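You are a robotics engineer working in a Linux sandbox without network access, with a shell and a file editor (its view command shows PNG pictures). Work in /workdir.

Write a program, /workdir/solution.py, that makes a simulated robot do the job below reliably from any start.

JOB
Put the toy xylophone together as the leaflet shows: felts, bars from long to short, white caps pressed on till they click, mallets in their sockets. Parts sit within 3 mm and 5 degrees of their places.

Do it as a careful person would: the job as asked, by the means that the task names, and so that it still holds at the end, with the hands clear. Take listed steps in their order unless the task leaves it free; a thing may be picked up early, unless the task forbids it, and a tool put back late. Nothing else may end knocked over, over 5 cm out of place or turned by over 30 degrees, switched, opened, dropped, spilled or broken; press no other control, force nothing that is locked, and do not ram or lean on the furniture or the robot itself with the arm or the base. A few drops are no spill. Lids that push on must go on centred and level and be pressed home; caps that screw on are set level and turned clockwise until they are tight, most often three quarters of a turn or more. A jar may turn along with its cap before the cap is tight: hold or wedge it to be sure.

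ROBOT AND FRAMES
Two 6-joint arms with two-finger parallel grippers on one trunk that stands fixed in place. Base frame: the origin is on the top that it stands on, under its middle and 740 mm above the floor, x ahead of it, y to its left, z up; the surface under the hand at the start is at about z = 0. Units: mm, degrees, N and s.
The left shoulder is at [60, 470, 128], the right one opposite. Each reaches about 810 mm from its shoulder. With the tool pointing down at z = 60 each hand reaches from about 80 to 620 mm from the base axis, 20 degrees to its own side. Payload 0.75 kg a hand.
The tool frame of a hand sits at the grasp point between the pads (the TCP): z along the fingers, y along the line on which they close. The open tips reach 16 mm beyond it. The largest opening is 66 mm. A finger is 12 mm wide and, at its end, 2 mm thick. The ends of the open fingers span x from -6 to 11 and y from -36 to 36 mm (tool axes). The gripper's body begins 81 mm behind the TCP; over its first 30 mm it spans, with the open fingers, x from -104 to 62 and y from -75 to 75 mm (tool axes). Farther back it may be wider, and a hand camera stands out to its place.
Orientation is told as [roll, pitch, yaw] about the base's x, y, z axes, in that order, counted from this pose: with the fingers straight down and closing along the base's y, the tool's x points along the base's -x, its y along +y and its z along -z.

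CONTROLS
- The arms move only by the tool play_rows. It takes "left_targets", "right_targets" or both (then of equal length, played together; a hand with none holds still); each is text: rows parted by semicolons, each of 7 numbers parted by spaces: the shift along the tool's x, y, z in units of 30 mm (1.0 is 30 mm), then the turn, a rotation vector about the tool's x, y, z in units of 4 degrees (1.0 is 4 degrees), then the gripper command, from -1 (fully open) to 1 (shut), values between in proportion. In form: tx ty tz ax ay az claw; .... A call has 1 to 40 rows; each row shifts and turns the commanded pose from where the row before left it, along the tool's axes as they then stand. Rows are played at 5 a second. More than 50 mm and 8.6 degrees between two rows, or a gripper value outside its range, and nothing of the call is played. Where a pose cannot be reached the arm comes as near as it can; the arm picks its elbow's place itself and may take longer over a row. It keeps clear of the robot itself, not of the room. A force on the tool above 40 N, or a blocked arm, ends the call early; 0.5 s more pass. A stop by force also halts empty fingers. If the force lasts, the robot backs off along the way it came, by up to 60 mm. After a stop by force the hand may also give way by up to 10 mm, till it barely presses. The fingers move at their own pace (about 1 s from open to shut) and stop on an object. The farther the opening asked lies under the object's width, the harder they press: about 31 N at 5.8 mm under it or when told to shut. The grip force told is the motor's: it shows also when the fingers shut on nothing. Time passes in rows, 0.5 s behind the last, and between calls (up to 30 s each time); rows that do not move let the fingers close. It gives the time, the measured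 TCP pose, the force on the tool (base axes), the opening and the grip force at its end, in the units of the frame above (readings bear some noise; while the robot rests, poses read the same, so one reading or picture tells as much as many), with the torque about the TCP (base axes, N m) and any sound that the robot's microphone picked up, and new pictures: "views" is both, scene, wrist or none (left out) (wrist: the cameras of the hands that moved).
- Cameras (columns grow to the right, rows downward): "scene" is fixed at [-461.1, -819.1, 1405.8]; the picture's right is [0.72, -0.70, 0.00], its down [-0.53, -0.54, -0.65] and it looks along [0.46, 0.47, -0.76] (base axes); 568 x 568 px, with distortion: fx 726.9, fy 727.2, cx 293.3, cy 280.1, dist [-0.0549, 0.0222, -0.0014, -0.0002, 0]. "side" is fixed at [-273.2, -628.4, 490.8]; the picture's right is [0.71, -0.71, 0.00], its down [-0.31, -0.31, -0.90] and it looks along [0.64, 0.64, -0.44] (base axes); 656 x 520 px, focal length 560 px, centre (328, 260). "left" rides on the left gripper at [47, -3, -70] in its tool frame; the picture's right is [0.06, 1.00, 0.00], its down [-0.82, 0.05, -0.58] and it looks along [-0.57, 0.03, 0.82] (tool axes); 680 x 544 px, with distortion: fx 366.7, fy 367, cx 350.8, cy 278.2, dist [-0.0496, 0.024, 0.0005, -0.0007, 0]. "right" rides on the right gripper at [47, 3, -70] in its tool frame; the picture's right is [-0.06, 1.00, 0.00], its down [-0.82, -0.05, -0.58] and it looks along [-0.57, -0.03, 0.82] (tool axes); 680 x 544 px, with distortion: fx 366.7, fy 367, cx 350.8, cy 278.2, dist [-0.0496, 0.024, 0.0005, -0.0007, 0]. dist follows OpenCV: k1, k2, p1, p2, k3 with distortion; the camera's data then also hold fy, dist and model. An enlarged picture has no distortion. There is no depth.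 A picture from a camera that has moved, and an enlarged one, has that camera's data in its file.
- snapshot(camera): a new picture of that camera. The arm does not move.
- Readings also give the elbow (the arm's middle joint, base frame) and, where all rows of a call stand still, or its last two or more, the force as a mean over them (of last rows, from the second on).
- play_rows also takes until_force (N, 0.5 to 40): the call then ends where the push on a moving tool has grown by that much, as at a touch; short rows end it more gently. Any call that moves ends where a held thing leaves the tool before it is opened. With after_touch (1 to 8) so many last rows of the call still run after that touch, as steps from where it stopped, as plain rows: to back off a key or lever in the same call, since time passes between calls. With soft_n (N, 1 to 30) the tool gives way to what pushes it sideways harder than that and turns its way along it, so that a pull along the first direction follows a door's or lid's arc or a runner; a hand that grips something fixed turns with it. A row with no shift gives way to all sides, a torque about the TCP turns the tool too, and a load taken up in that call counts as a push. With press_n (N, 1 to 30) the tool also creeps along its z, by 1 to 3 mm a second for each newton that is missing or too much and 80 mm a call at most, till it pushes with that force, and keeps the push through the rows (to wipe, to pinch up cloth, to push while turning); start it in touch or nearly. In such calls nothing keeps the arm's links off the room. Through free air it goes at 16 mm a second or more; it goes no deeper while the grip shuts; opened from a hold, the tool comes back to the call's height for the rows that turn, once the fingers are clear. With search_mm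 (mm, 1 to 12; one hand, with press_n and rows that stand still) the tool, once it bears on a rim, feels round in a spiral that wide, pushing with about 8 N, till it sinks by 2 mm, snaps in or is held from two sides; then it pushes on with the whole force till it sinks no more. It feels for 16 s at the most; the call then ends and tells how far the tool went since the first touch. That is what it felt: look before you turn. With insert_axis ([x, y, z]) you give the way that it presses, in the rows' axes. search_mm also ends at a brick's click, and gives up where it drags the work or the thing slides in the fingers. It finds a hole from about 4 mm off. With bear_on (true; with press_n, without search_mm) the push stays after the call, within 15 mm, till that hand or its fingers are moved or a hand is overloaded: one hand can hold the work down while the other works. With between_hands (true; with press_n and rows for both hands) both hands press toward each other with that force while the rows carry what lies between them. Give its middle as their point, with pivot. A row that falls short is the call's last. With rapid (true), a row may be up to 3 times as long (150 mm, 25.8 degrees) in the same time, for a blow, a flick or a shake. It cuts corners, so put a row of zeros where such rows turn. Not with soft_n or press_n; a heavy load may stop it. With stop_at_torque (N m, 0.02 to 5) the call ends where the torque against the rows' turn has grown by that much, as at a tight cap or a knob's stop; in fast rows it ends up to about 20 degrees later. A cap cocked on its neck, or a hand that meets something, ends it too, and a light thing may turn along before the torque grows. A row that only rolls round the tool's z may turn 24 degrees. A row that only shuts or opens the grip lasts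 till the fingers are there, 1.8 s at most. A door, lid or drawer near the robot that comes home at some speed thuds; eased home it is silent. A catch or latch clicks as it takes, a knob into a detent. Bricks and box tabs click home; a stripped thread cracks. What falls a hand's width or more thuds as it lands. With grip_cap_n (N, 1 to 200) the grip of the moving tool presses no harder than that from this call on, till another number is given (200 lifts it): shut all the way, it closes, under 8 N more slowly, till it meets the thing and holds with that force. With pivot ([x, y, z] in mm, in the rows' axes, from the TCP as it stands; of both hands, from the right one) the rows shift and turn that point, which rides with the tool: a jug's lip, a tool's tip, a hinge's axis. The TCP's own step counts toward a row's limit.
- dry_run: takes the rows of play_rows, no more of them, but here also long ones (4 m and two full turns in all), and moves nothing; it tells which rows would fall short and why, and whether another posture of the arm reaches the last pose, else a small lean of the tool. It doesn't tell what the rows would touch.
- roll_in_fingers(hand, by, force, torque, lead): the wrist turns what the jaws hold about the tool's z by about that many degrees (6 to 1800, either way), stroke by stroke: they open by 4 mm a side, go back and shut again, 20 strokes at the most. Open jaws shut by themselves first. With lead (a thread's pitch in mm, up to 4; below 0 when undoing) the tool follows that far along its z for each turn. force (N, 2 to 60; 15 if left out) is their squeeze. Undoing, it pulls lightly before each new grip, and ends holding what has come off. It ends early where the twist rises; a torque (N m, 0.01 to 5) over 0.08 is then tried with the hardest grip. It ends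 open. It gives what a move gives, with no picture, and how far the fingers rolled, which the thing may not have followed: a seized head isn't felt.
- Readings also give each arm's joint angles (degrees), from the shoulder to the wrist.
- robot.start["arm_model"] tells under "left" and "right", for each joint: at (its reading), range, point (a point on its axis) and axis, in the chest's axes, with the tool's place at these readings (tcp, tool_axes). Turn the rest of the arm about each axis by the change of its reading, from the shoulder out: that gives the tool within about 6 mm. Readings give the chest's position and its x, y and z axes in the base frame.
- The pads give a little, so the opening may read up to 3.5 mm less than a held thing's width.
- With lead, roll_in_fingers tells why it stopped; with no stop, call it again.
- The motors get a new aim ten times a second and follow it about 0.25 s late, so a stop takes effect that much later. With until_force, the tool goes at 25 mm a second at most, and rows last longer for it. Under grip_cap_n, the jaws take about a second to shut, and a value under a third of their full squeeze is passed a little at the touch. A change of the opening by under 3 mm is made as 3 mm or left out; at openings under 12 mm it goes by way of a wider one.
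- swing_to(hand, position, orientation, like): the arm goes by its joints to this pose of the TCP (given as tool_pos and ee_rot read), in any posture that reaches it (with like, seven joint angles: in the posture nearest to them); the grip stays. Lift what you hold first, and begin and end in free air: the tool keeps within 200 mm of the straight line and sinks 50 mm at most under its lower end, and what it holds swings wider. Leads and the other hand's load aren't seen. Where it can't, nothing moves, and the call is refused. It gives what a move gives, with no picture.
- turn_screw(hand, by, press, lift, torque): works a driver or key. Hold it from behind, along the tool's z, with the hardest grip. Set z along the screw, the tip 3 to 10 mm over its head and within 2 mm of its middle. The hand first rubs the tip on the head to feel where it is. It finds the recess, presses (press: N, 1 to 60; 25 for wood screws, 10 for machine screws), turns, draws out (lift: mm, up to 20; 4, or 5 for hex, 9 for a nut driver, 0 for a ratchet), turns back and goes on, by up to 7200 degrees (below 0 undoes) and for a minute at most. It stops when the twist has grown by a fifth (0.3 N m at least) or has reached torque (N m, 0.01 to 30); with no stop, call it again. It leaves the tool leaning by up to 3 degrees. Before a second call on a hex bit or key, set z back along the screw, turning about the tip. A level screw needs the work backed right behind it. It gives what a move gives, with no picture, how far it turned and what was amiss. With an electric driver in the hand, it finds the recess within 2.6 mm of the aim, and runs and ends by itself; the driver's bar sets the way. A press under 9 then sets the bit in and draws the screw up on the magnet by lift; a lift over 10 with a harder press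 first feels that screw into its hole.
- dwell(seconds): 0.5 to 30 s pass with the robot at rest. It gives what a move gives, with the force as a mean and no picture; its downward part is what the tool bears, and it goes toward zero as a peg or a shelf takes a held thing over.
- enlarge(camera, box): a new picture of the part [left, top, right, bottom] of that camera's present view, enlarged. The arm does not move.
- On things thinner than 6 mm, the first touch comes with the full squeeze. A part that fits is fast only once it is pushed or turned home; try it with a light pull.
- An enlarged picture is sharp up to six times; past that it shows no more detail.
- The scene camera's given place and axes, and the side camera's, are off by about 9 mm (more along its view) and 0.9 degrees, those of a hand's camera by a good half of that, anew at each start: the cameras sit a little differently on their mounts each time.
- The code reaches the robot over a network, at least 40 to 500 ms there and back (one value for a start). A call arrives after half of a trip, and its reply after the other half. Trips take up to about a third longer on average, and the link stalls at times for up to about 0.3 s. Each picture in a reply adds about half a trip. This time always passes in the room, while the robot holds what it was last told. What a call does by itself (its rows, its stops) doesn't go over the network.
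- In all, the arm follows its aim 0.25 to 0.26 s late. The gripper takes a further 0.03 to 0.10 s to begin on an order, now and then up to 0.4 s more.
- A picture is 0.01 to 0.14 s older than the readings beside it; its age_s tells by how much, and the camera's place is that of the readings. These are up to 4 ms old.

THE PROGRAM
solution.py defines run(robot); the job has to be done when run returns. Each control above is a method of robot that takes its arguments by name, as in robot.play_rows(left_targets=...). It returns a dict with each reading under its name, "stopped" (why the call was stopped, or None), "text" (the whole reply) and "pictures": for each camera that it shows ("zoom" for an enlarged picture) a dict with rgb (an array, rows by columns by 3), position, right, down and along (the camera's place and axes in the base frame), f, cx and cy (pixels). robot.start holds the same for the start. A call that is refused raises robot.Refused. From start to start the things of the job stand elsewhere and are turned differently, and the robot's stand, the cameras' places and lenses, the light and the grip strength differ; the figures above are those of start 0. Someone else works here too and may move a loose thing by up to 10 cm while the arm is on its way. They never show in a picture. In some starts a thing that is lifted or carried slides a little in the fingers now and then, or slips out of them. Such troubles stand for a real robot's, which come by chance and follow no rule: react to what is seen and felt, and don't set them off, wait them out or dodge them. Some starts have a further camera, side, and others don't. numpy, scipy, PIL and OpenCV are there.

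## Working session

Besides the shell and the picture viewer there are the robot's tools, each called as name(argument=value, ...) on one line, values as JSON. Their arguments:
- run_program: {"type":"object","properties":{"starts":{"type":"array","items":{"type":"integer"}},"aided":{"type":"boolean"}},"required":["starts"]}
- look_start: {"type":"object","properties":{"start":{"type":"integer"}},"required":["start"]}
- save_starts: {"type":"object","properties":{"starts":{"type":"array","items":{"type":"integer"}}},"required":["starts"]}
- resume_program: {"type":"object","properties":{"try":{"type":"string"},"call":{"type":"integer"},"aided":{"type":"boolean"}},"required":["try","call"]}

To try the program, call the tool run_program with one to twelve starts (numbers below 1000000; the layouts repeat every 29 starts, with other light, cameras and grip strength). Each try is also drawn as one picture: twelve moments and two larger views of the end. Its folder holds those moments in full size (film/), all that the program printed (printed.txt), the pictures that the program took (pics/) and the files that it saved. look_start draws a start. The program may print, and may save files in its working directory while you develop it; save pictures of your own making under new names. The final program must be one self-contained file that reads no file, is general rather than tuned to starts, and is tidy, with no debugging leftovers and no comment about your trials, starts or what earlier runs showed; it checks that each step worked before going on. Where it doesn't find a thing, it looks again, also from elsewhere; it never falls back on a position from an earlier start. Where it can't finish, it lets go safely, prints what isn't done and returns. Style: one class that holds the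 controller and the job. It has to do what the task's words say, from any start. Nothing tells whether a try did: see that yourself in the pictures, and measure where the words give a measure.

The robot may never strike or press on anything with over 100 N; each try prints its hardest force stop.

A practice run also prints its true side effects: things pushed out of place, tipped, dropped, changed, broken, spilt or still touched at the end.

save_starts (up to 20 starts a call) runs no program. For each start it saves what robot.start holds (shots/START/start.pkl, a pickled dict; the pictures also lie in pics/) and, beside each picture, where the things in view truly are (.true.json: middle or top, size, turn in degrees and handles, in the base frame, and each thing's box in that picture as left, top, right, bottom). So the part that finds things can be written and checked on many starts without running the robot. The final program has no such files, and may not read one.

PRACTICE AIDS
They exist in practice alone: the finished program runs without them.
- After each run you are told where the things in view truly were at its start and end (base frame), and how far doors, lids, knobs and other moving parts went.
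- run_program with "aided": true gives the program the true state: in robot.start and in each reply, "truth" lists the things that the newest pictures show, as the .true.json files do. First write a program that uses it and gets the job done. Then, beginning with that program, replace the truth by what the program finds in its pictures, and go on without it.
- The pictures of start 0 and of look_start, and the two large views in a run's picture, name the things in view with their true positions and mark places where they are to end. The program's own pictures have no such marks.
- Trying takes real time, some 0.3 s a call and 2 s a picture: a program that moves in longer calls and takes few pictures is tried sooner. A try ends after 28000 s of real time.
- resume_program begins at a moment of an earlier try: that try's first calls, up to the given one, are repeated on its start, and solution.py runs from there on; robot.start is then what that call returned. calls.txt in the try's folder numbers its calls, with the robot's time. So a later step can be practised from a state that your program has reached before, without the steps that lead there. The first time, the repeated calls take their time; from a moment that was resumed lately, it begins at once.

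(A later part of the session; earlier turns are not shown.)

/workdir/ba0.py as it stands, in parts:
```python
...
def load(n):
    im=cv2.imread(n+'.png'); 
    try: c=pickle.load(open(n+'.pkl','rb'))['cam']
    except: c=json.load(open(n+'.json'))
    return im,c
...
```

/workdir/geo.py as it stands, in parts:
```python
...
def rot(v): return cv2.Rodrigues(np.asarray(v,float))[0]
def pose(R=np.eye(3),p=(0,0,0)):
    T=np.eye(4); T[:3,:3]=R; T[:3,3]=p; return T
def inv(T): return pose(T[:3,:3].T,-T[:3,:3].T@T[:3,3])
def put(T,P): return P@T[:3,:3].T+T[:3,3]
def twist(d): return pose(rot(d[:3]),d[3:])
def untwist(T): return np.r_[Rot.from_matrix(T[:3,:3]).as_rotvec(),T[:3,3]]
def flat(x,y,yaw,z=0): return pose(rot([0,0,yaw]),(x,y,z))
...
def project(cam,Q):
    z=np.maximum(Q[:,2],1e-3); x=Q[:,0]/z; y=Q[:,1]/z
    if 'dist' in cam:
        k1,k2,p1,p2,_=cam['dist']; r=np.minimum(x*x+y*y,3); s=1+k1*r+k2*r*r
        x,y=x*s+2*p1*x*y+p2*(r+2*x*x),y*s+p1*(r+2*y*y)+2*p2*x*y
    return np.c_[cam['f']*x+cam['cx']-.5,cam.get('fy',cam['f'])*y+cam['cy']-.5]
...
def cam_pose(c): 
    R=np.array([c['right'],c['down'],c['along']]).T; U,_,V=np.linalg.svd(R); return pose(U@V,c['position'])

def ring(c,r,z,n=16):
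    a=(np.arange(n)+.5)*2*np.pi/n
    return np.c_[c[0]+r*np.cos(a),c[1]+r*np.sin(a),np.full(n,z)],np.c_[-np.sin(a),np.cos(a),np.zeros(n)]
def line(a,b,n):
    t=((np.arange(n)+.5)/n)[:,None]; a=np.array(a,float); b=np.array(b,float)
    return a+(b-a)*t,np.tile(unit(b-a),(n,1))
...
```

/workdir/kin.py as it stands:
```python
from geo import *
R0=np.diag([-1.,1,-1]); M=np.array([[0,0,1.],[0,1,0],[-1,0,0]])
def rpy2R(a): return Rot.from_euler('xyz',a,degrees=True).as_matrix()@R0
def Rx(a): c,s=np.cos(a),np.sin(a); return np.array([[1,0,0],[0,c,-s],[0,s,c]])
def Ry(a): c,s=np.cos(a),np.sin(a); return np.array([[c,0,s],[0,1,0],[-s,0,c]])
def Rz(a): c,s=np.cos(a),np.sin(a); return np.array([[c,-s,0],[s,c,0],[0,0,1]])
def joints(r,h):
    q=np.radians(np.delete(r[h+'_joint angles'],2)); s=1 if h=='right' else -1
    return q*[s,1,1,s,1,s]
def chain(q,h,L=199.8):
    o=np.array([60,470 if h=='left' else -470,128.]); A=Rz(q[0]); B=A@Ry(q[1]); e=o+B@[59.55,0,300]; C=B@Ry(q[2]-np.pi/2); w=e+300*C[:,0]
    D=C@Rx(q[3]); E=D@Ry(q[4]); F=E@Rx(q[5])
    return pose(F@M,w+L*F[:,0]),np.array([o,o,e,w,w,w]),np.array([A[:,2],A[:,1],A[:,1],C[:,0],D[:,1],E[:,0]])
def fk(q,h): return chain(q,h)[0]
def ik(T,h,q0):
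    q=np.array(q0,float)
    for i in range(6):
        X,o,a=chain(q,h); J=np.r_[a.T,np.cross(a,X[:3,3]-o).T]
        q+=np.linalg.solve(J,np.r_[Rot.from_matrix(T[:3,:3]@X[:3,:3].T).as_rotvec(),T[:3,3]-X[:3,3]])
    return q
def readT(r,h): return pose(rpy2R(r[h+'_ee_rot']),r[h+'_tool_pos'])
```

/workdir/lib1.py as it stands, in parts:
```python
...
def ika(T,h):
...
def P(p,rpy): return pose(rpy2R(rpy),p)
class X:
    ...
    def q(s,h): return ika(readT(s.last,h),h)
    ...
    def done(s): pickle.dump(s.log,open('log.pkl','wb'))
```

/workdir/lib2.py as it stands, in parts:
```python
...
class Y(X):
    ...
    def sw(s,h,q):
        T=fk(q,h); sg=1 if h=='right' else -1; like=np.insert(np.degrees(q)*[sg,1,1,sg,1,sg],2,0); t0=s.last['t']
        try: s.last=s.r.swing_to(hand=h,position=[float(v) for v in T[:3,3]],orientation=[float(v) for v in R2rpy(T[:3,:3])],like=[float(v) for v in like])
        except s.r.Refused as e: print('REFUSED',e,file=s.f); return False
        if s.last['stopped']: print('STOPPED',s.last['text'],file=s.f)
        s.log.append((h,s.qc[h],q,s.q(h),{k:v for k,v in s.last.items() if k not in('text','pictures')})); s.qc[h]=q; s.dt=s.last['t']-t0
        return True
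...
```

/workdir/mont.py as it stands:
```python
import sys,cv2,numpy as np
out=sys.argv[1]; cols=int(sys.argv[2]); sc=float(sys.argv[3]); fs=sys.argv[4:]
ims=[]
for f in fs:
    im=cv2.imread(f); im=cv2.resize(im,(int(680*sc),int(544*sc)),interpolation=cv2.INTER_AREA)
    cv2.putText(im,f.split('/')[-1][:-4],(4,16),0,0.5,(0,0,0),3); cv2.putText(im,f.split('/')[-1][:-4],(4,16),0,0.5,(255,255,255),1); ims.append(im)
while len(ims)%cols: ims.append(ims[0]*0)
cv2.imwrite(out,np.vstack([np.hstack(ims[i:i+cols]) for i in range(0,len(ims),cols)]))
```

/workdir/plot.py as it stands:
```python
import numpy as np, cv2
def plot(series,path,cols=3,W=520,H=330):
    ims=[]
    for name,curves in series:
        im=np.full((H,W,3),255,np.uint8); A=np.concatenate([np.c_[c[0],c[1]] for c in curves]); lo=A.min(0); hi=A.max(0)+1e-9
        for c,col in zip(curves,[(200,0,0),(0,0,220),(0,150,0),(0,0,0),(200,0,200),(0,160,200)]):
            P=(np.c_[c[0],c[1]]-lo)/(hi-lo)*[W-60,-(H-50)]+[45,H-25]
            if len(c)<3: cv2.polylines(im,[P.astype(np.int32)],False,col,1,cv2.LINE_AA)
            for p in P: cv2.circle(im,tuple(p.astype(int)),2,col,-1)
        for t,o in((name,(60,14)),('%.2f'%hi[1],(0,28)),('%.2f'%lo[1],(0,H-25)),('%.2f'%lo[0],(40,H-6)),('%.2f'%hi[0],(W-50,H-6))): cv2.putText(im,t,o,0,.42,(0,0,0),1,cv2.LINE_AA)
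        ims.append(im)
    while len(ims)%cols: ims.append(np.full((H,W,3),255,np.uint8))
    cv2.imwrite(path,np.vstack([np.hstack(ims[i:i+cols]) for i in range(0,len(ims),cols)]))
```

```bash
cd /workdir && cat runs/011_start1/out.txt | grep -v '^left\|^chest'; python mont.py v/m.png 3 0.8 runs/011_start1/{g0,g1,h0,h1,h2}.png
```

```text
down [300.00 -326.00 166.00] [-0.17 -0.15  3.75] [ 0.05 -0.61 -0.15 -0.09  0.14 -0.02] [-0.25 -1.19  0.25  0.19 -0.54 -0.18] [0 0 1 1 0 0] [7.6, 4.9, 2.0] 2.2
down [300.00 -326.00 76.00] [ 0.21  0.11  3.12] [ 0.05 -0.79  0.16 -0.09 -0.16 -0.11] [-0.30 -0.01  0.06  0.26 -0.35 -0.09] [0 1 1 1 0 7] [-0.6, -0.3, 4.3] 1.2
down [300.00 -326.00 46.00] [ 0.12 -0.07  0.33] [-0.16 -0.14  0.09  0.23 -0.13  0.20] [-0.20 -0.03  0.00  0.12 -0.26  0.00] [0 1 1 1 0 1] [0.5, 0.8, 4.6] 0.9
down [300.00 -326.00 46.00] [-0.79 -0.22 -0.80] [ 0.11  0.05  0.13 -0.11 -0.05  0.08] [ 0.09 -0.11 -0.73  0.01  0.15 -0.26] [1 1 0 0 1 0] [-5.2, -4.6, -0.8] 0.8
down [300.00 -326.00 46.00] [ 1.20  0.60  1.76] [-0.00 -0.17 -0.22 -0.03  0.11  0.01] [-0.22 -1.14 -0.60  0.20 -0.01 -0.19] [0 0 0 1 7 7] [0.4, 0.8, -5.6] 0.8
down [300.00 -326.00 36.00] [ 0.19 -0.28  0.24] [-0.15 -0.10  0.06  0.14 -0.08 -0.27] [-0.08 -0.00 -0.04  0.03 -0.20  0.09] [7 1 1 7 0 7] [-0.5, 0.8, 2.3] 0.9
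down [300.00 -326.00 28.00] [ 0.36 -0.04  0.11] [-0.16  0.09 -0.14  0.23  0.15 -0.07] [ 0.28 -0.11  0.11 -0.24 -0.36  0.11] [1 1 1 0 0 1] [1.2, 0.1, 4.3] 0.8
down [300.00 -326.00 26.00] [ 0.02 -0.20  0.23] [ 0.19 -0.00 -0.06 -0.44  0.14  0.02] [ 0.23 -0.09  0.14  0.06 -0.48  0.02] [1 1 1 0 0 7] [1.6, 0.1, 4.7] 0.8
down [300.00 -326.00 24.00] [ 0.31  0.48 -0.15] [ 0.10  0.05 -0.03 -0.09 -0.11  0.09] [-0.32 -0.14  0.15  0.28 -0.33 -0.04] [0 1 1 1 0 7] [1.1, 1.3, 4.7] 0.8
down [300.00 -326.00 22.00] [-0.09  0.08 -0.35] [ 0.06 -0.00  0.10 -0.08 -0.18  0.14] [-0.37 -0.13  0.05  0.34 -0.17 -0.10] [0 1 1 1 0 7] [0.8, 1.5, 4.5] 0.8
down [300.00 -326.00 20.00] [-0.27 -0.57  0.24] [-0.13 -0.16  0.14  0.12 -0.05  0.11] [-0.33  0.03 -0.13  0.31 -0.16 -0.35] [0 1 7 1 0 0] [1.4, 1.3, 4.8] 0.9
t: 16.1
right_tool_pos: [294.4, -334.8, 19.4]
right_ee_rot: [2.8, 0.6, 83.7]
right_force: [-1.3, 0.0, 3.3]
right_mean force: [-0.34, 0.29, 3.3]
right_wrist_torque: [-0.15, -0.07, 0.09]
right_grip_width: 22.7
right_gripper_force: 33.4
right_joint angles: [29.1, 0.8, 0.0, 133.2, 1.4, 48.7, -55.6]
right_elbow: [116.0, -438.9, 426.9]
right joints allow a turn about the tool's z of: [230.0, -120.0]
up [300.00 -326.00 24.00] [-0.39  0.35  0.06] [ 0.10 -0.11  0.13  0.01 -0.16 -0.08] [ 0.17 -1.06 -0.78 -0.04  0.31  0.18] [1 0 0 0 1 1] [1.0, -0.6, -7.3] 1.0
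up [300.00 -326.00 30.00] [ 0.25  0.02  0.03] [ 0.05  0.06 -0.08 -0.14  0.07  0.19] [-0.41 -1.14 -0.67  0.11  0.20 -0.09] [0 0 0 7 1 7] [0.4, -0.3, -7.8] 0.9
up [300.00 -326.00 46.00] [ 0.24 -0.84 -0.88] [-0.17  0.04  0.16  0.00 -0.27 -0.28] [-0.33 -1.17 -0.85  0.34  0.48 -0.20] [0 0 0 1 1 0] [0.8, 0.0, -6.5] 0.8
up [300.00 -326.00 136.00] [-1.12  0.15  0.10] [-0.13 -0.06  0.04  0.40  0.19 -0.05] [ 0.32 -1.10 -0.86 -0.06  0.24  0.22] [1 0 0 7 1 1] [0.9, -0.5, -5.8] 1.2
hov [334.70 -92.71 132.00] [-2.05  0.93 -2.45] [ 0.25  0.36 -0.09  0.05  0.24 -0.25] [ 0.24 -0.36 -0.76 -0.08  0.03  0.46] [1 1 0 0 1 1] [-7.4, -9.4, -3.5] 2.2
hov [334.70 -92.71 92.00] [ 0.46 -0.98  0.05] [-0.03 -0.06  0.08 -0.22  0.04  0.43] [-0.34 -0.23 -0.01  0.18 -0.21 -0.02] [0 1 1 7 0 1] [0.4, 0.7, 3.1] 1.0
hov [334.70 -92.71 78.00] [ 1.36 -1.27 -0.49] [-0.19  0.16 -0.16 -0.09  0.26  0.29] [-0.18 -0.40  0.16  0.43 -0.47 -0.55] [7 1 1 1 0 0] [0.8, 1.1, 3.6] 0.8
hov [334.70 -92.71 78.00] [-1.91  0.38 -1.71] [ 0.11  0.12  0.14  0.26 -0.01 -0.32] [ 0.18 -1.24 -0.01  0.15 -0.41 -0.18] [1 0 1 1 0 0] [5.1, 5.6, 1.0] 0.8
hov [334.70 -92.71 78.00] [ 1.86 -0.88 -1.67] [-0.31  0.22 -0.03  0.14 -0.13 -0.20] [-0.04 -1.62 -0.75 -0.22 -0.28  0.26] [0 0 0 0 7 1] [0.6, 0.5, -5.1] 0.9
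hov [334.70 -92.71 78.00] [ 0.52  0.01 -0.96] [-0.14  0.10  0.03  0.22 -0.15  0.15] [ 0.34 -1.85 -0.80 -0.41  0.23  0.07] [1 0 7 0 1 1] [3.2, 5.5, -4.3] 0.8
ins [334.70 -92.71 74.00] [ 0.65  0.51  0.73] [ 0.22 -0.08 -0.01 -0.62 -0.18  0.06] [ 0.09 -0.29  0.03  0.07 -0.23 -0.30] [1 1 1 0 0 0] [0.9, 1.0, 4.2] 1.0
ins [334.70 -92.71 72.00] [-1.77  1.23 -0.01] [ 0.26 -0.18  0.30  0.01 -0.39  0.10] [-0.36 -0.13 -0.27  0.19  0.12 -0.34] [0 1 1 1 0 7] [0.7, 1.6, 3.4] 0.8
ins [334.70 -92.71 70.00] [-1.45  1.32 -1.10] [ 0.19  0.30 -0.27  0.13  0.26 -0.13] [-0.72 -0.25 -0.49  0.07  0.11 -0.16] [0 1 0 7 1 0] [-7.3, -7.5, -0.1] 0.8
ins [334.70 -92.71 68.00] [-0.65  1.34  0.66] [ 0.11  0.04 -0.19  0.12  0.08 -0.10] [-0.80 -1.86 -0.02 -0.18 -0.04  0.20] [0 0 1 0 0 1] [8.4, 13.6, 0.3] 0.8
ins [334.70 -92.71 66.00] [-0.16  1.55  1.88] [ 0.10 -0.05 -0.30  0.08  0.14 -0.30] [-0.87 -0.15  0.25 -0.39 -0.16  0.40] [0 1 1 0 0 7] [-1.8, 2.4, 5.1] 0.9
ins [334.70 -92.71 64.00] [ 0.13  1.47  2.32] [ 0.11 -0.18 -0.17 -0.04 -0.05 -0.35] [-1.09  0.14  0.36 -0.48 -0.09  0.67] [0 1 1 0 0 1] [-0.2, 4.3, 8.6] 0.8
ins [334.70 -92.71 62.00] [-0.10 -1.05 -5.13] [-0.06  0.55  0.14 -0.03 -0.15 -0.15] [-1.13 -0.24  0.18 -0.49  0.05  1.00] [0 1 1 7 0 1] [-0.3, 4.5, 4.4] 0.8
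ins [334.70 -92.71 58.00] [-0.29 -2.13 -2.10] [ 0.00  0.10  0.27 -0.32  0.09  0.50] [ 0.13 -1.96 -0.06 -0.20 -0.07  0.46] [1 0 1 7 0 1] [9.4, 12.3, -2.2] 0.8
ins [334.70 -92.71 54.00] [-1.02 -1.35 -2.09] [-0.00  0.05  0.35  0.02 -0.09  0.07] [ 0.14 -0.18 -0.35  0.18  0.03 -0.26] [7 1 1 1 0 0] [-1.4, -3.8, 1.5] 0.9
ins [334.70 -92.71 50.00] [-1.54 -0.28  0.60] [ 0.02 -0.09  0.02  0.29  0.32 -0.41] [ 0.12 -0.08 -0.35 -0.09 -0.31  0.22] [7 1 7 7 0 7] [-1.0, -2.9, 5.7] 0.8
ins [334.70 -92.71 46.00] [-0.68 -0.20  3.65] [ 0.16 -0.28 -0.28 -0.26  0.72  0.03] [-0.02  0.19 -0.01 -0.23 -0.96  0.53] [7 1 1 0 0 1] [-3.1, -5.0, 12.4] 0.8
out [334.70 -92.71 52.00] [ 6.14 -4.69 -0.73] [-0.89  0.03  0.11 -0.14 -0.15  0.14] [-0.25 -1.96 -0.65  0.32  0.31 -0.39] [0 0 0 1 1 0] [2.6, 2.5, -5.7] 0.8
out [334.70 -92.71 62.00] [-1.94  0.21  0.51] [ 0.13 -0.08  0.03  0.19  0.25 -0.22] [ 0.06 -1.87 -0.66  0.10  0.02 -0.14] [1 0 0 1 1 0] [2.8, 4.8, -4.3] 0.8
out [334.70 -92.71 112.00] [ 1.94 -1.73 -0.65] [-0.36 -0.07  0.24  0.09 -0.25  0.08] [-0.07 -1.82 -0.90 -0.37  0.32  0.46] [0 0 0 0 1 1] [1.0, 2.0, -5.4] 1.0
```

View /workdir/v/m.png

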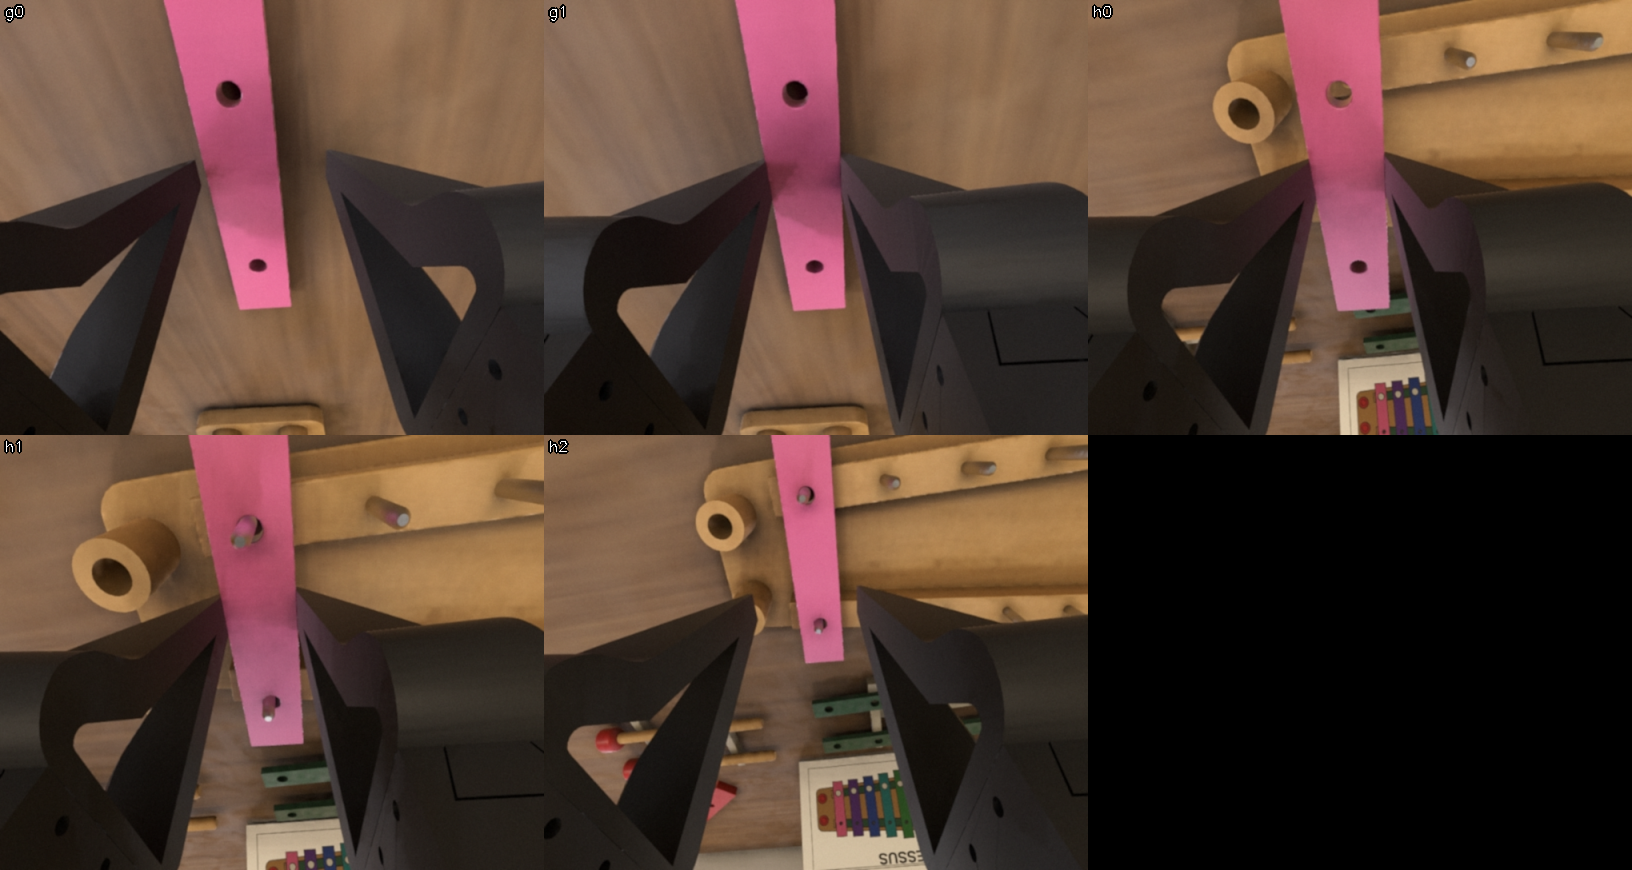

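```bash
cd /workdir && cat > e9.py <<'E'
def run(robot):
    np.set_printoptions(suppress=True,linewidth=200,formatter={'float':lambda x:'%5.2f'%x})
    x=Y(robot,dict(left=[0]*6,right=[0]*6)); h='right'
    f=x.f
    p=np.array([320,-70,130.]); rpy=[0,0,0]
    x.sw(h,ika(P(p,rpy),h)); q0=x.qc[h]
    def sh(t): print(t,np.degrees(x.qc[h]-q0),np.degrees(x.q(h)-q0),x.last[h+'_force'],x.last[h+'_wrist_torque'],np.array(x.last[h+'_tool_pos'])-p,file=f)
    for j,st,n in((5,.1,20),(0,.05,30),(3,.08,20),(4,.08,25),(2,.1,30),(1,.1,35)):
        for sg in(1,-1):
            for i in range(n): x.sw(h,x.qc[h]+np.radians(sg*st*np.eye(6)[j])); sh('j%d'%j)
    f.close(); x.done()
E
(cat geo.py; grep -v '^from geo' kin.py; cat lib1.py lib2.py e9.py) > solution.py
cat > t3.py <<'E'
from kin import *
import pickle
exec(open('lib1.py').read())
ims=[]
for n,obj in(('g0',(300,-326,86)),('h2',(336,-96,-4))):
    d=pickle.load(open(f'runs/011_start1/{n}.pkl','rb')); im=cv2.imread(f'runs/011_start1/{n}.png'); h='right'
    R=readT(d['read'],h); C=cam_pose(d['cam']); Mn=inv(R)@C; q=ika(R,h)
    Ct=fk(q+np.radians([1.46,-.06,.06,-1.04,-2.65,.06]),h)@Mn@twist(np.r_[np.radians([.43,.54,.23]),5.4,5,-4.6])
    z=10 if n=='g0' else 39.5
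    B=flat(obj[0],obj[1],np.radians(obj[2])); Pp=np.concatenate([line([-60,s*12,z],[60,s*12,z],60)[0] for s in(-1,1)]+[ring((s*33,0),3.5,z)[0] for s in(-1,1)]+[line([s*60,-12,z],[s*60,12,z],10)[0] for s in(-1,1)])
    for X_,col in((Ct,(255,0,0)),(C,(0,255,0))):
        for u in project(d['cam'],put(inv(X_)@B,Pp)): cv2.circle(im,tuple(np.round(u).astype(int)),1,col,-1)
    tips=np.array([[x,s*d['read']['right_grip_width']/2,16] for x in(-6,6) for s in(-1,1)])
    for X_,col in((Mn@twist(np.r_[np.radians([.43,.54,.23]),5.4,5,-4.6]),(255,0,0)),(Mn,(0,255,0))):
        for u in project(d['cam'],put(inv(X_),tips)): cv2.circle(im,tuple(np.round(u).astype(int)),3,col,1)
    ims.append(im)
cv2.imwrite('v/m.png',np.hstack(ims))
E
python t3.py
```

```text
(no output)
```

run_program(starts=[1])

```text
start 1: the program ran to its end; ended at 259 s after 323 calls; force stops 0; side effects: none; picture: runs/012_start1/film.png
truly, at the start (base frame, mm): xylophone frame middle [343.0, 26.0, 28.0], turned -94.0 degrees; felt strip middle [459.0, 27.0, 13.0], turned -89.0 degrees; felt strip middle [507.0, 27.0, 13.0], turned -89.0 degrees; red xylophone bar middle [631.0, -299.0, 5.0], turned -47.0 degrees; orange xylophone bar middle [589.0, 480.0, 5.0], turned -117.0 degrees; yellow xylophone bar middle [159.0, -27.0, 5.0], turned -98.0 degrees; green xylophone bar middle [224.0, 313.0, 5.0], turned 160.0 degrees; teal xylophone bar middle [314.0, 483.0, 5.0], turned -39.0 degrees; blue xylophone bar middle [106.0, -258.0, 5.0], turned -119.0 degrees; purple xylophone bar middle [165.0, 112.0, 5.0], turned -172.0 degrees; pink xylophone bar middle [300.0, -326.0, 5.0], turned 86.0 degrees; wooden mallet middle [468.0, -241.0, 15.0], turned 180.0 degrees;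 wooden mallet middle [512.0, -241.0, 15.0], turned 0.0 degrees; pin cap middle [400.0, 480.0, 7.0], turned -128.0 degrees; pin cap middle [446.0, 202.0, 7.0], turned 172.0 degrees; pin cap middle [223.0, 187.0, 7.0], turned -65.0 degrees
truly, at the end (base frame, mm): xylophone frame middle [343.0, 26.0, 28.0], turned -94.0 degrees; felt strip middle [459.0, 27.0, 13.0], turned -89.0 degrees; felt strip middle [507.0, 27.0, 13.0], turned -89.0 degrees; red xylophone bar middle [631.0, -299.0, 5.0], turned -47.0 degrees; orange xylophone bar middle [589.0, 480.0, 5.0], turned -117.0 degrees; yellow xylophone bar middle [159.0, -27.0, 5.0], turned -98.0 degrees; green xylophone bar middle [224.0, 313.0, 5.0], turned 160.0 degrees; teal xylophone bar middle [314.0, 483.0, 5.0], turned -39.0 degrees; blue xylophone bar middle [106.0, -258.0, 5.0], turned -119.0 degrees; purple xylophone bar middle [165.0, 112.0, 5.0], turned -172.0 degrees; pink xylophone bar middle [300.0, -326.0, 5.0], turned 86.0 degrees; wooden mallet middle [468.0, -241.0, 15.0], turned 180.0 degrees; wooden mallet middle [512.0, -241.0, 15.0], turned 0.0 degrees; pin cap middle [400.0, 480.0, 7.0], turned -128.0 degrees; pin cap middle [446.0, 202.0, 7.0], turned 172.0 degrees; pin cap middle [223.0, 187.0, 7.0], turned -65.0 degrees
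```

View /workdir/v/m.png

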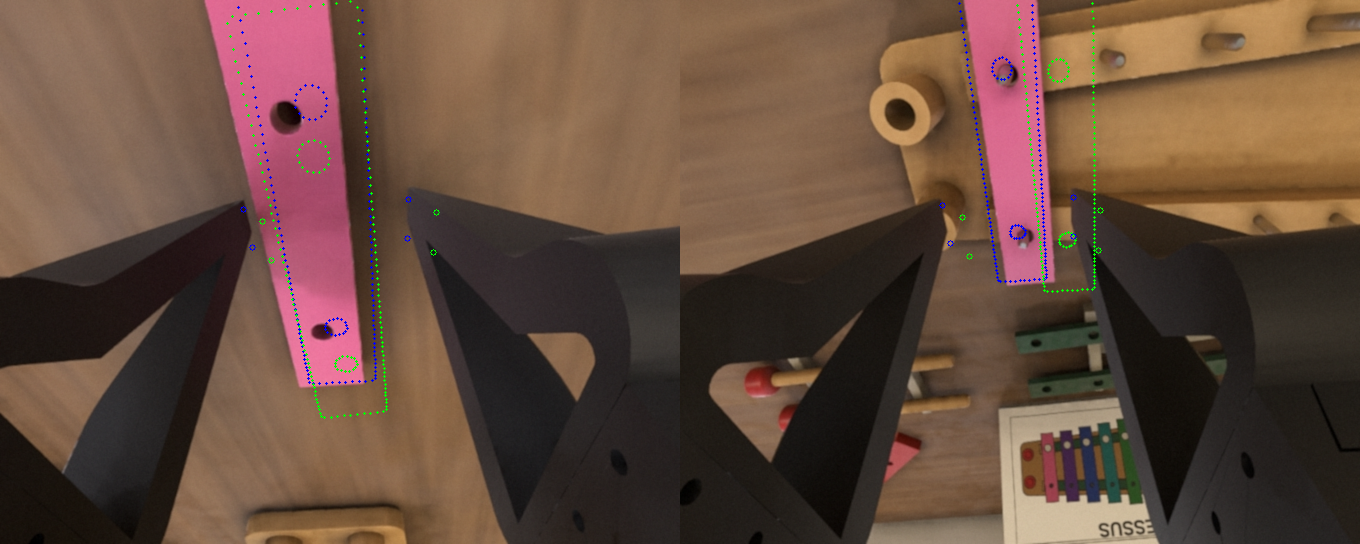

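```bash
cd /workdir && cat > t2.py <<'E'
from plot import *
import re
rows=[(l.split()[0],np.array([float(x) for x in re.findall(r'-?\d+\.?\d*',l[l.index('['):])])) for l in open('runs/012_start1/out.txt')]
S=[]
for j in(5,0,3,4,2,1):
    A=np.array([r for n,r in rows if n=='j%d'%j]); i=np.arange(len(A))
    S.append(('j%d cmd/read'%j,[(i,A[:,j]),(i,A[:,6+j])]))
    S.append(('all reads',[(i,A[:,6+k]-A[0,6+k]) for k in range(6)]))
    S.append(('F',[(i,A[:,12+k]) for k in range(3)]))
plot(S,'v/p.png',H=230)
E
python t2.py
```

```text
(no output)
```

View /workdir/v/p.png

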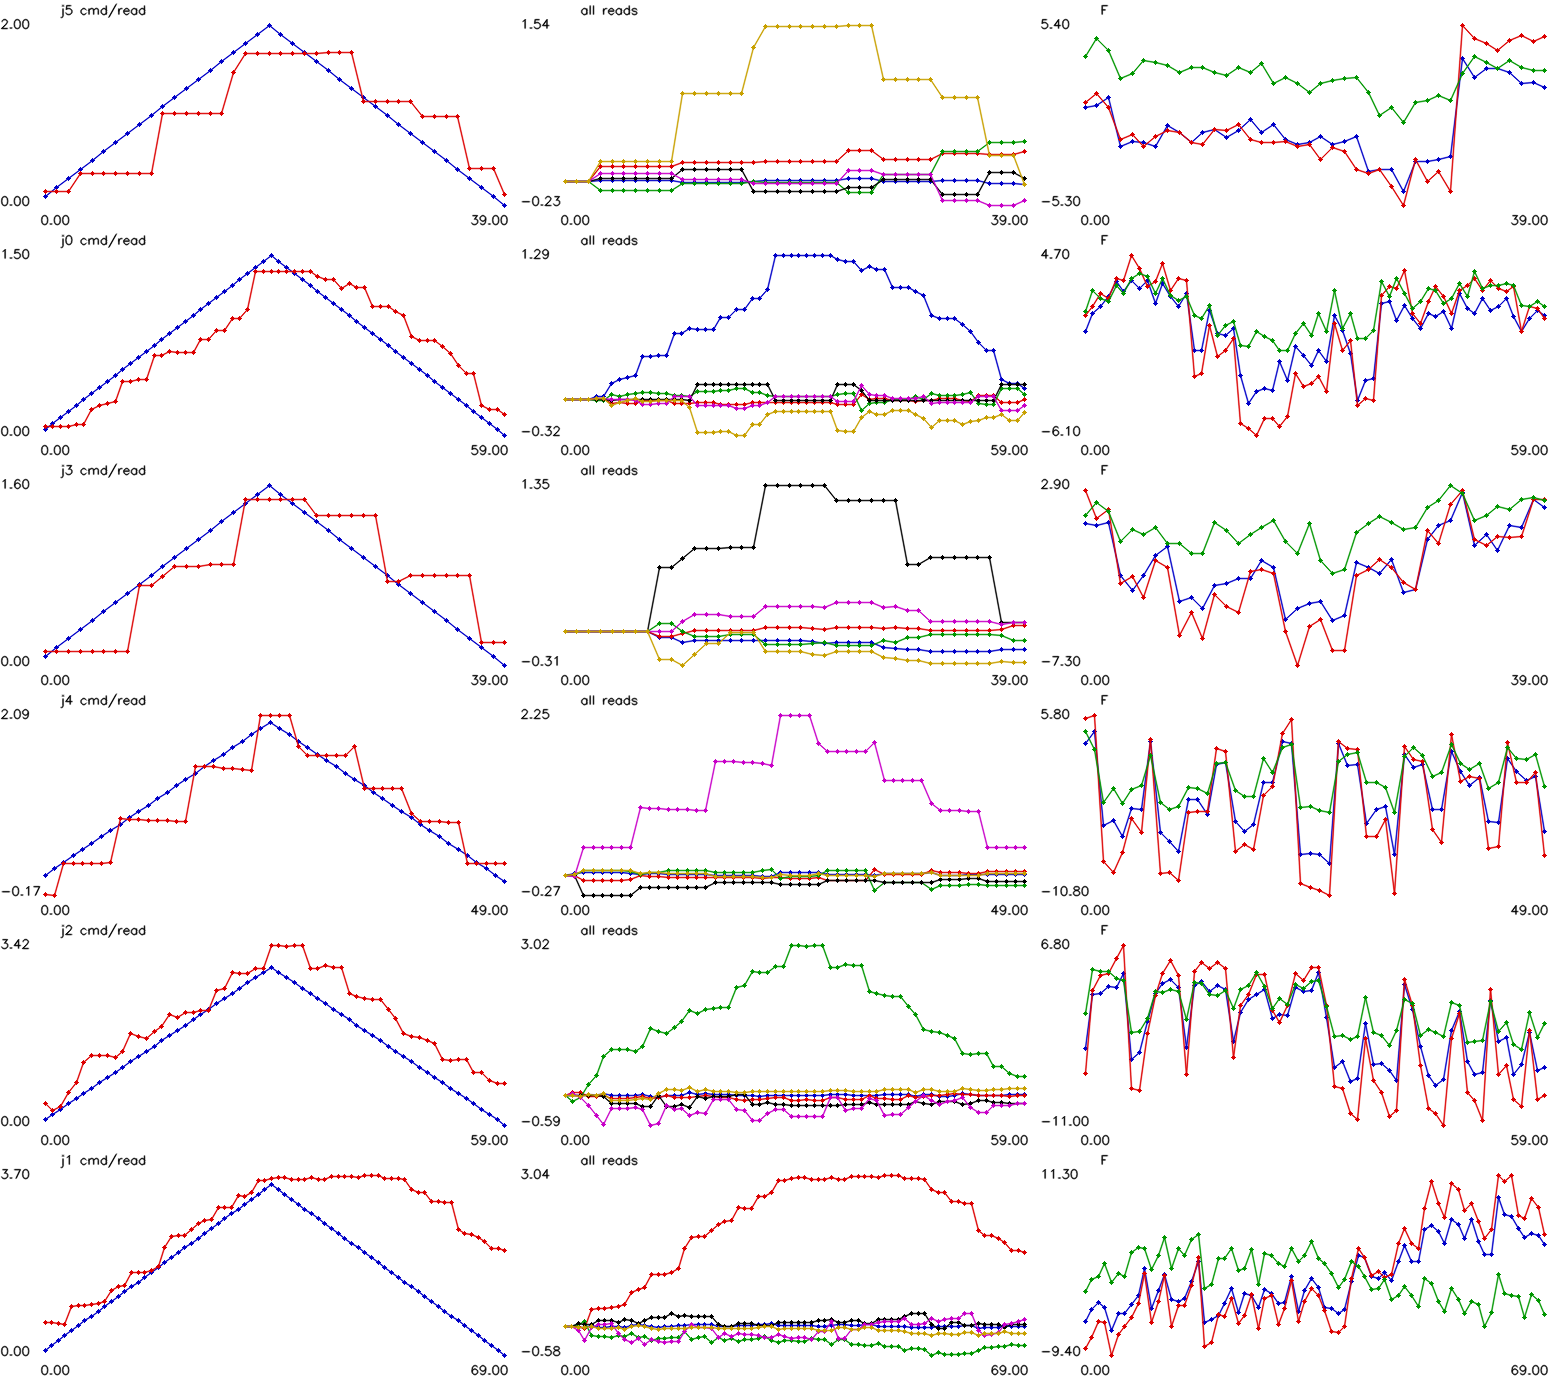

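```bash
cd /workdir
cat > e10.py <<'E'
def run(robot):
    np.set_printoptions(suppress=True,linewidth=200,formatter={'float':lambda x:'%5.2f'%x})
    x=Y(robot,dict(left=[0]*6,right=[0]*6)); f=x.f
    x.sw('left',ika(P([250,330,200],[0,0,0]),'left'))
    for h,sy in(('right',1),('left',-1)):
      for p,rpy in(((320,-70,130),(0,0,0)),((330,20,120),(0,0,0)),((330,45,120),(0,0,0)),((300,-330,60),(0,0,80)),((330,20,120),(0,-25,0)),((330,120,120),(0,-30,65)),((420,0,120),(0,25,-90)),((250,-200,100),(0,0,170)),((330,-130,130),(0,55,-110))):
        p=np.array(p)*[1,sy,1]; rpy=np.array(rpy)*[sy,1,sy]
        T=P(p,rpy); qt=ika(T,h); d=ika(P(p-[0,0,5],rpy),h)-qt; sg=np.where(d>=-1e-6,1,-1)
        print(h,p,rpy,'q',np.degrees(qt),'dq/mm',np.degrees(d)/5,file=f)
        lag=np.radians(np.where(sg>0,[.2,-.15,.05,.15,.15,.2],[-.2,-1.5,-.75,-.15,-.3,-.2]))
        x.sw(h,ika(P(p+[0,0,40],rpy),h))
        def rep(t,T): e=untwist(inv(T)@x.T(h)); print('   ',t,x.T(h)[:3,3]-T[:3,3],np.degrees(T[:3,:3]@e[:3]),np.degrees(x.qc[h]-x.q(h)),file=f)
        for k in range(4):
            if k==2: p=p+[1.5,-1,0]; T=P(p,rpy); qt=ika(T,h)
            x.sw(h,qt+lag-sg*np.radians([.8,2.6,1.4,1,1.2,1])); x.sw(h,qt+lag); rep('a%d'%k,T)
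            lag=x.qc[h]-x.q(h)
        for dz in(4,8,12,22):
            T=P(p-[0,0,dz],rpy); x.sw(h,ika(T,h)+lag); rep('d%d'%dz,T)
        x.sw(h,ika(P(p+[0,0,70],rpy),h))
      x.sw(h,ika(P([250,-330*sy,200],[0,0,0]),h))
    f.close(); x.done()
E
(cat geo.py; grep -v '^from geo' kin.py; cat lib1.py lib2.py e10.py) > solution.py
```

```text
(no output)
```

run_program(starts=[1])

```text
start 1: the program crashed; ended at 28 s after 30 calls; force stops 0; side effects: none; picture: runs/013_start1/film.png
truly, at the start (base frame, mm): xylophone frame middle [343.0, 26.0, 28.0], turned -94.0 degrees; felt strip middle [459.0, 27.0, 13.0], turned -89.0 degrees; felt strip middle [507.0, 27.0, 13.0], turned -89.0 degrees; red xylophone bar middle [631.0, -299.0, 5.0], turned -47.0 degrees; orange xylophone bar middle [589.0, 480.0, 5.0], turned -117.0 degrees; yellow xylophone bar middle [159.0, -27.0, 5.0], turned -98.0 degrees; green xylophone bar middle [224.0, 313.0, 5.0], turned 160.0 degrees; teal xylophone bar middle [314.0, 483.0, 5.0], turned -39.0 degrees; blue xylophone bar middle [106.0, -258.0, 5.0], turned -119.0 degrees; purple xylophone bar middle [165.0, 112.0, 5.0], turned -172.0 degrees; pink xylophone bar middle [300.0, -326.0, 5.0], turned 86.0 degrees; wooden mallet middle [468.0, -241.0, 15.0], turned 180.0 degrees; wooden mallet middle [512.0, -241.0, 15.0], turned 0.0 degrees; pin cap middle [400.0, 480.0, 7.0], turned -128.0 degrees; pin cap middle [446.0, 202.0, 7.0], turned 172.0 degrees; pin cap middle [223.0, 187.0, 7.0], turned -65.0 degrees
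truly, at the end (base frame, mm): xylophone frame middle [343.0, 26.0, 28.0], turned -94.0 degrees; felt strip middle [459.0, 27.0, 13.0], turned -89.0 degrees; felt strip middle [507.0, 27.0, 13.0], turned -89.0 degrees; red xylophone bar middle [631.0, -299.0, 5.0], turned -47.0 degrees; orange xylophone bar middle [589.0, 480.0, 5.0], turned -117.0 degrees; yellow xylophone bar middle [159.0, -27.0, 5.0], turned -98.0 degrees; green xylophone bar middle [224.0, 313.0, 5.0], turned 160.0 degrees; teal xylophone bar middle [314.0, 483.0, 5.0], turned -39.0 degrees; blue xylophone bar middle [106.0, -258.0, 5.0], turned -119.0 degrees; purple xylophone bar middle [165.0, 112.0, 5.0], turned -172.0 degrees; pink xylophone bar middle [300.0, -326.0, 5.0], turned 86.0 degrees; wooden mallet middle [468.0, -241.0, 15.0], turned 180.0 degrees; wooden mallet middle [512.0, -241.0, 15.0], turned 0.0 degrees; pin cap middle [400.0, 480.0, 7.0], turned -128.0 degrees; pin cap middle [446.0, 202.0, 7.0], turned 172.0 degrees; pin cap middle [223.0, 187.0, 7.0], turned -65.0 degrees
Traceback (most recent call last):
  File "solution.py", line 155, in run
    x.sw(h,ika(P(p+[0,0,70],rpy),h))
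    ~~~~^^^^^^^^^^^^^^^^^^^^^^^^^^^^
  File "solution.py", line 119, in sw
    T=fk(q,h); sg=1 if h=='right' else -1; like=np.insert(np.degrees(q)*[sg,1,1,sg,1,sg],2,0); t0=s.last['t']
  File "solution.py", line 56, in fk
    def fk(q,h): return chain(q,h)[0]
                        ~~~~~^^^^^
  File "solution.py", line 53, in chain
    o=np.array([60,470 if h=='left' else -470,128.]); A=Rz(q[0]); B=A@Ry(q[1]); e=o+B@[59.55,0,300]; C=B@Ry(q[2]-np.pi/2); w=e+300*C[:,0]
                                                           ~^^^
TypeError: 'NoneType' object is not subscriptable
```

```bash
cd /workdir && head -90 runs/013_start1/out.txt
```

```text
right [320 -70 130] [0 0 0] q [56.98 24.94 73.71  0.00 81.35 56.98] dq/mm [ 0.00  0.03  0.14  0.00 -0.17  0.00]
    a0 [-0.50  0.10 -1.50] [-0.10 -0.00  0.10] [ 0.12 -0.22 -0.13  0.21 -0.14  0.21]
    a1 [ 0.20  0.20  0.50] [-0.00  0.30  0.20] [ 0.23 -0.38  0.23 -0.05 -0.50  0.56]
    a2 [-0.40 -0.10 -0.60] [-0.00 -0.10 -0.30] [ 0.16 -0.30 -0.02  0.04 -0.28  0.18]
    a3 [-0.30 -0.20  0.00] [ 0.10 -0.20  0.10] [ 0.10 -0.09 -0.36  0.15  0.05  0.20]
    d4 [-0.70  0.90  0.20] [ 0.10  0.10  0.10] [ 0.03 -0.14 -0.24  0.01  0.01  0.25]
    d8 [-1.00  0.80  0.40] [ 0.10  0.10  0.10] [ 0.00 -0.08 -0.30  0.01  0.00  0.23]
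    d12 [-0.70  1.10 -0.30] [ 0.10  0.10  0.10] [ 0.01 -0.19 -0.25  0.01  0.07  0.24]
    d22 [-0.50  1.10  0.20] [ 0.10  0.10  0.10] [ 0.03 -0.19 -0.15  0.01 -0.03  0.26]
right [330  20 120] [0 0 0] q [61.14 47.45 36.28  0.00 96.27 61.14] dq/mm [ 0.00 -0.04  0.27  0.00 -0.23  0.00]
    a0 [-0.90  0.00 -8.10] [-0.60  0.60  0.20] [ 0.20 -2.19 -0.20 -0.08 -0.17  0.38]
    a1 [ 0.10  0.00 -0.40] [-0.30 -0.30 -0.10] [ 0.07 -2.38  0.07  0.33 -0.37  0.19]
    a2 [-0.10  0.40 -1.40] [ 0.00  0.30 -0.20] [ 0.13 -2.67  0.34  0.06 -0.50  0.03]
    a3 [ 0.10 -0.20  1.70] [ 0.10 -0.40  0.40] [ 0.04 -2.26 -0.10  0.36 -0.19  0.37]
    d4 [-1.10  0.60  0.30] [ 0.30  0.00 -0.00] [-0.03 -1.89 -0.74  0.22  0.34  0.28]
    d8 [-1.00  0.80  0.30] [ 0.30  0.00  0.00] [-0.03 -1.99 -0.55  0.22  0.26  0.28]
    d12 [-1.00  0.70  0.20] [ 0.20 -0.00 -0.00] [-0.05 -2.08 -0.40  0.27  0.11  0.28]
    d22 [-1.30  0.40  0.60] [ 0.30  0.00  0.00] [-0.04 -1.83 -0.79  0.22  0.33  0.28]
```

```bash
cd /workdir && cat > e10.py <<'E'
def run(robot):
    np.set_printoptions(suppress=True,linewidth=200,formatter={'float':lambda x:'%5.2f'%x})
    x=Y(robot,dict(left=[0]*6,right=[0]*6)); f=x.f; D=[]
    x.sw('left',ika(P([250,330,200],[0,0,0]),'left'))
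    for h,sy in(('right',1),('left',-1)):
      for p,rpy in(((320,-70,100),(0,0,0)),((330,20,100),(0,0,0)),((330,45,100),(0,0,0)),((300,-330,60),(0,0,80)),((330,20,100),(0,-25,0)),((330,100,100),(0,-30,65)),((420,0,110),(0,25,-90)),((250,-200,100),(0,0,130)),((330,-130,130),(0,55,-110))):
        p=np.array(p)*[1,sy,1]; rpy=np.array(rpy)*[sy,1,sy]
        T=P(p,rpy); qt=ika(T,h)
        if ika(P(p+[0,0,40],rpy),h) is None or abs(qt[5])>3: continue
        print(h,p,rpy,'q',np.degrees(qt),file=f)
        x.sw(h,ika(P(p+[0,0,35],rpy),h))
        lag=np.radians([0,-.8,0,0,-.2,0]); off=np.zeros(3); turn=np.eye(3)
        for k in range(3):
            if k: p=p+np.random.uniform(-2,2,3)*[1,1,0]
            E=[]
            for i,dz in enumerate((18,12,9,6,3,0,-3,-7,-12)):
                T=P(p+[0,0,dz],rpy); x.sw(h,ika(pose(turn@T[:3,:3],T[:3,3]+off),h)+lag); M_=x.T(h); e=M_[:3,3]-T[:3,3]; a=Rot.from_matrix(M_[:3,:3]@T[:3,:3].T).as_rotvec()
                if i: off-=e*[.6,.6,.5]
                E.append(np.r_[e,np.degrees(a)])
            turn=rot(-a)@turn
            E=np.array(E); D.append((h,k,E)); print('   xy',np.hypot(E[:,0],E[:,1]),'z',E[:,2],'ang',E[5,3:],file=f)
        x.sw(h,ika(P(p+[0,0,35],rpy),h))
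      x.sw(h,ika(P([250,-330*sy,200],[0,0,0]),h))
    f.close(); pickle.dump(D,open('D.pkl','wb')); x.done()
E
(cat geo.py; grep -v '^from geo' kin.py; cat lib1.py lib2.py e10.py) > solution.py
```

```text
(no output)
```

run_program(starts=[1])

```text
start 1: the program ran to its end; ended at 419 s after 469 calls; force stops 0; side effects: none; picture: runs/014_start1/film.png
truly, at the start (base frame, mm): xylophone frame middle [343.0, 26.0, 28.0], turned -94.0 degrees; felt strip middle [459.0, 27.0, 13.0], turned -89.0 degrees; felt strip middle [507.0, 27.0, 13.0], turned -89.0 degrees; red xylophone bar middle [631.0, -299.0, 5.0], turned -47.0 degrees; orange xylophone bar middle [589.0, 480.0, 5.0], turned -117.0 degrees; yellow xylophone bar middle [159.0, -27.0, 5.0], turned -98.0 degrees; green xylophone bar middle [224.0, 313.0, 5.0], turned 160.0 degrees; teal xylophone bar middle [314.0, 483.0, 5.0], turned -39.0 degrees; blue xylophone bar middle [106.0, -258.0, 5.0], turned -119.0 degrees; purple xylophone bar middle [165.0, 112.0, 5.0], turned -172.0 degrees; pink xylophone bar middle [300.0, -326.0, 5.0], turned 86.0 degrees; wooden mallet middle [468.0, -241.0, 15.0], turned 180.0 degrees; wooden mallet middle [512.0, -241.0, 15.0], turned 0.0 degrees; pin cap middle [400.0, 480.0, 7.0], turned -128.0 degrees; pin cap middle [446.0, 202.0, 7.0], turned 172.0 degrees; pin cap middle [223.0, 187.0, 7.0], turned -65.0 degrees
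truly, at the end (base frame, mm): xylophone frame middle [343.0, 26.0, 28.0], turned -94.0 degrees; felt strip middle [459.0, 27.0, 13.0], turned -89.0 degrees; felt strip middle [507.0, 27.0, 13.0], turned -89.0 degrees; red xylophone bar middle [631.0, -299.0, 5.0], turned -47.0 degrees; orange xylophone bar middle [589.0, 480.0, 5.0], turned -117.0 degrees; yellow xylophone bar middle [159.0, -27.0, 5.0], turned -98.0 degrees; green xylophone bar middle [224.0, 313.0, 5.0], turned 160.0 degrees; teal xylophone bar middle [314.0, 483.0, 5.0], turned -39.0 degrees; blue xylophone bar middle [106.0, -258.0, 5.0], turned -119.0 degrees; purple xylophone bar middle [165.0, 112.0, 5.0], turned -172.0 degrees; pink xylophone bar middle [300.0, -326.0, 5.0], turned 86.0 degrees; wooden mallet middle [468.0, -241.0, 15.0], turned 180.0 degrees; wooden mallet middle [512.0, -241.0, 15.0], turned 0.0 degrees; pin cap middle [400.0, 480.0, 7.0], turned -128.0 degrees; pin cap middle [446.0, 202.0, 7.0], turned 172.0 degrees; pin cap middle [223.0, 187.0, 7.0], turned -65.0 degrees
```

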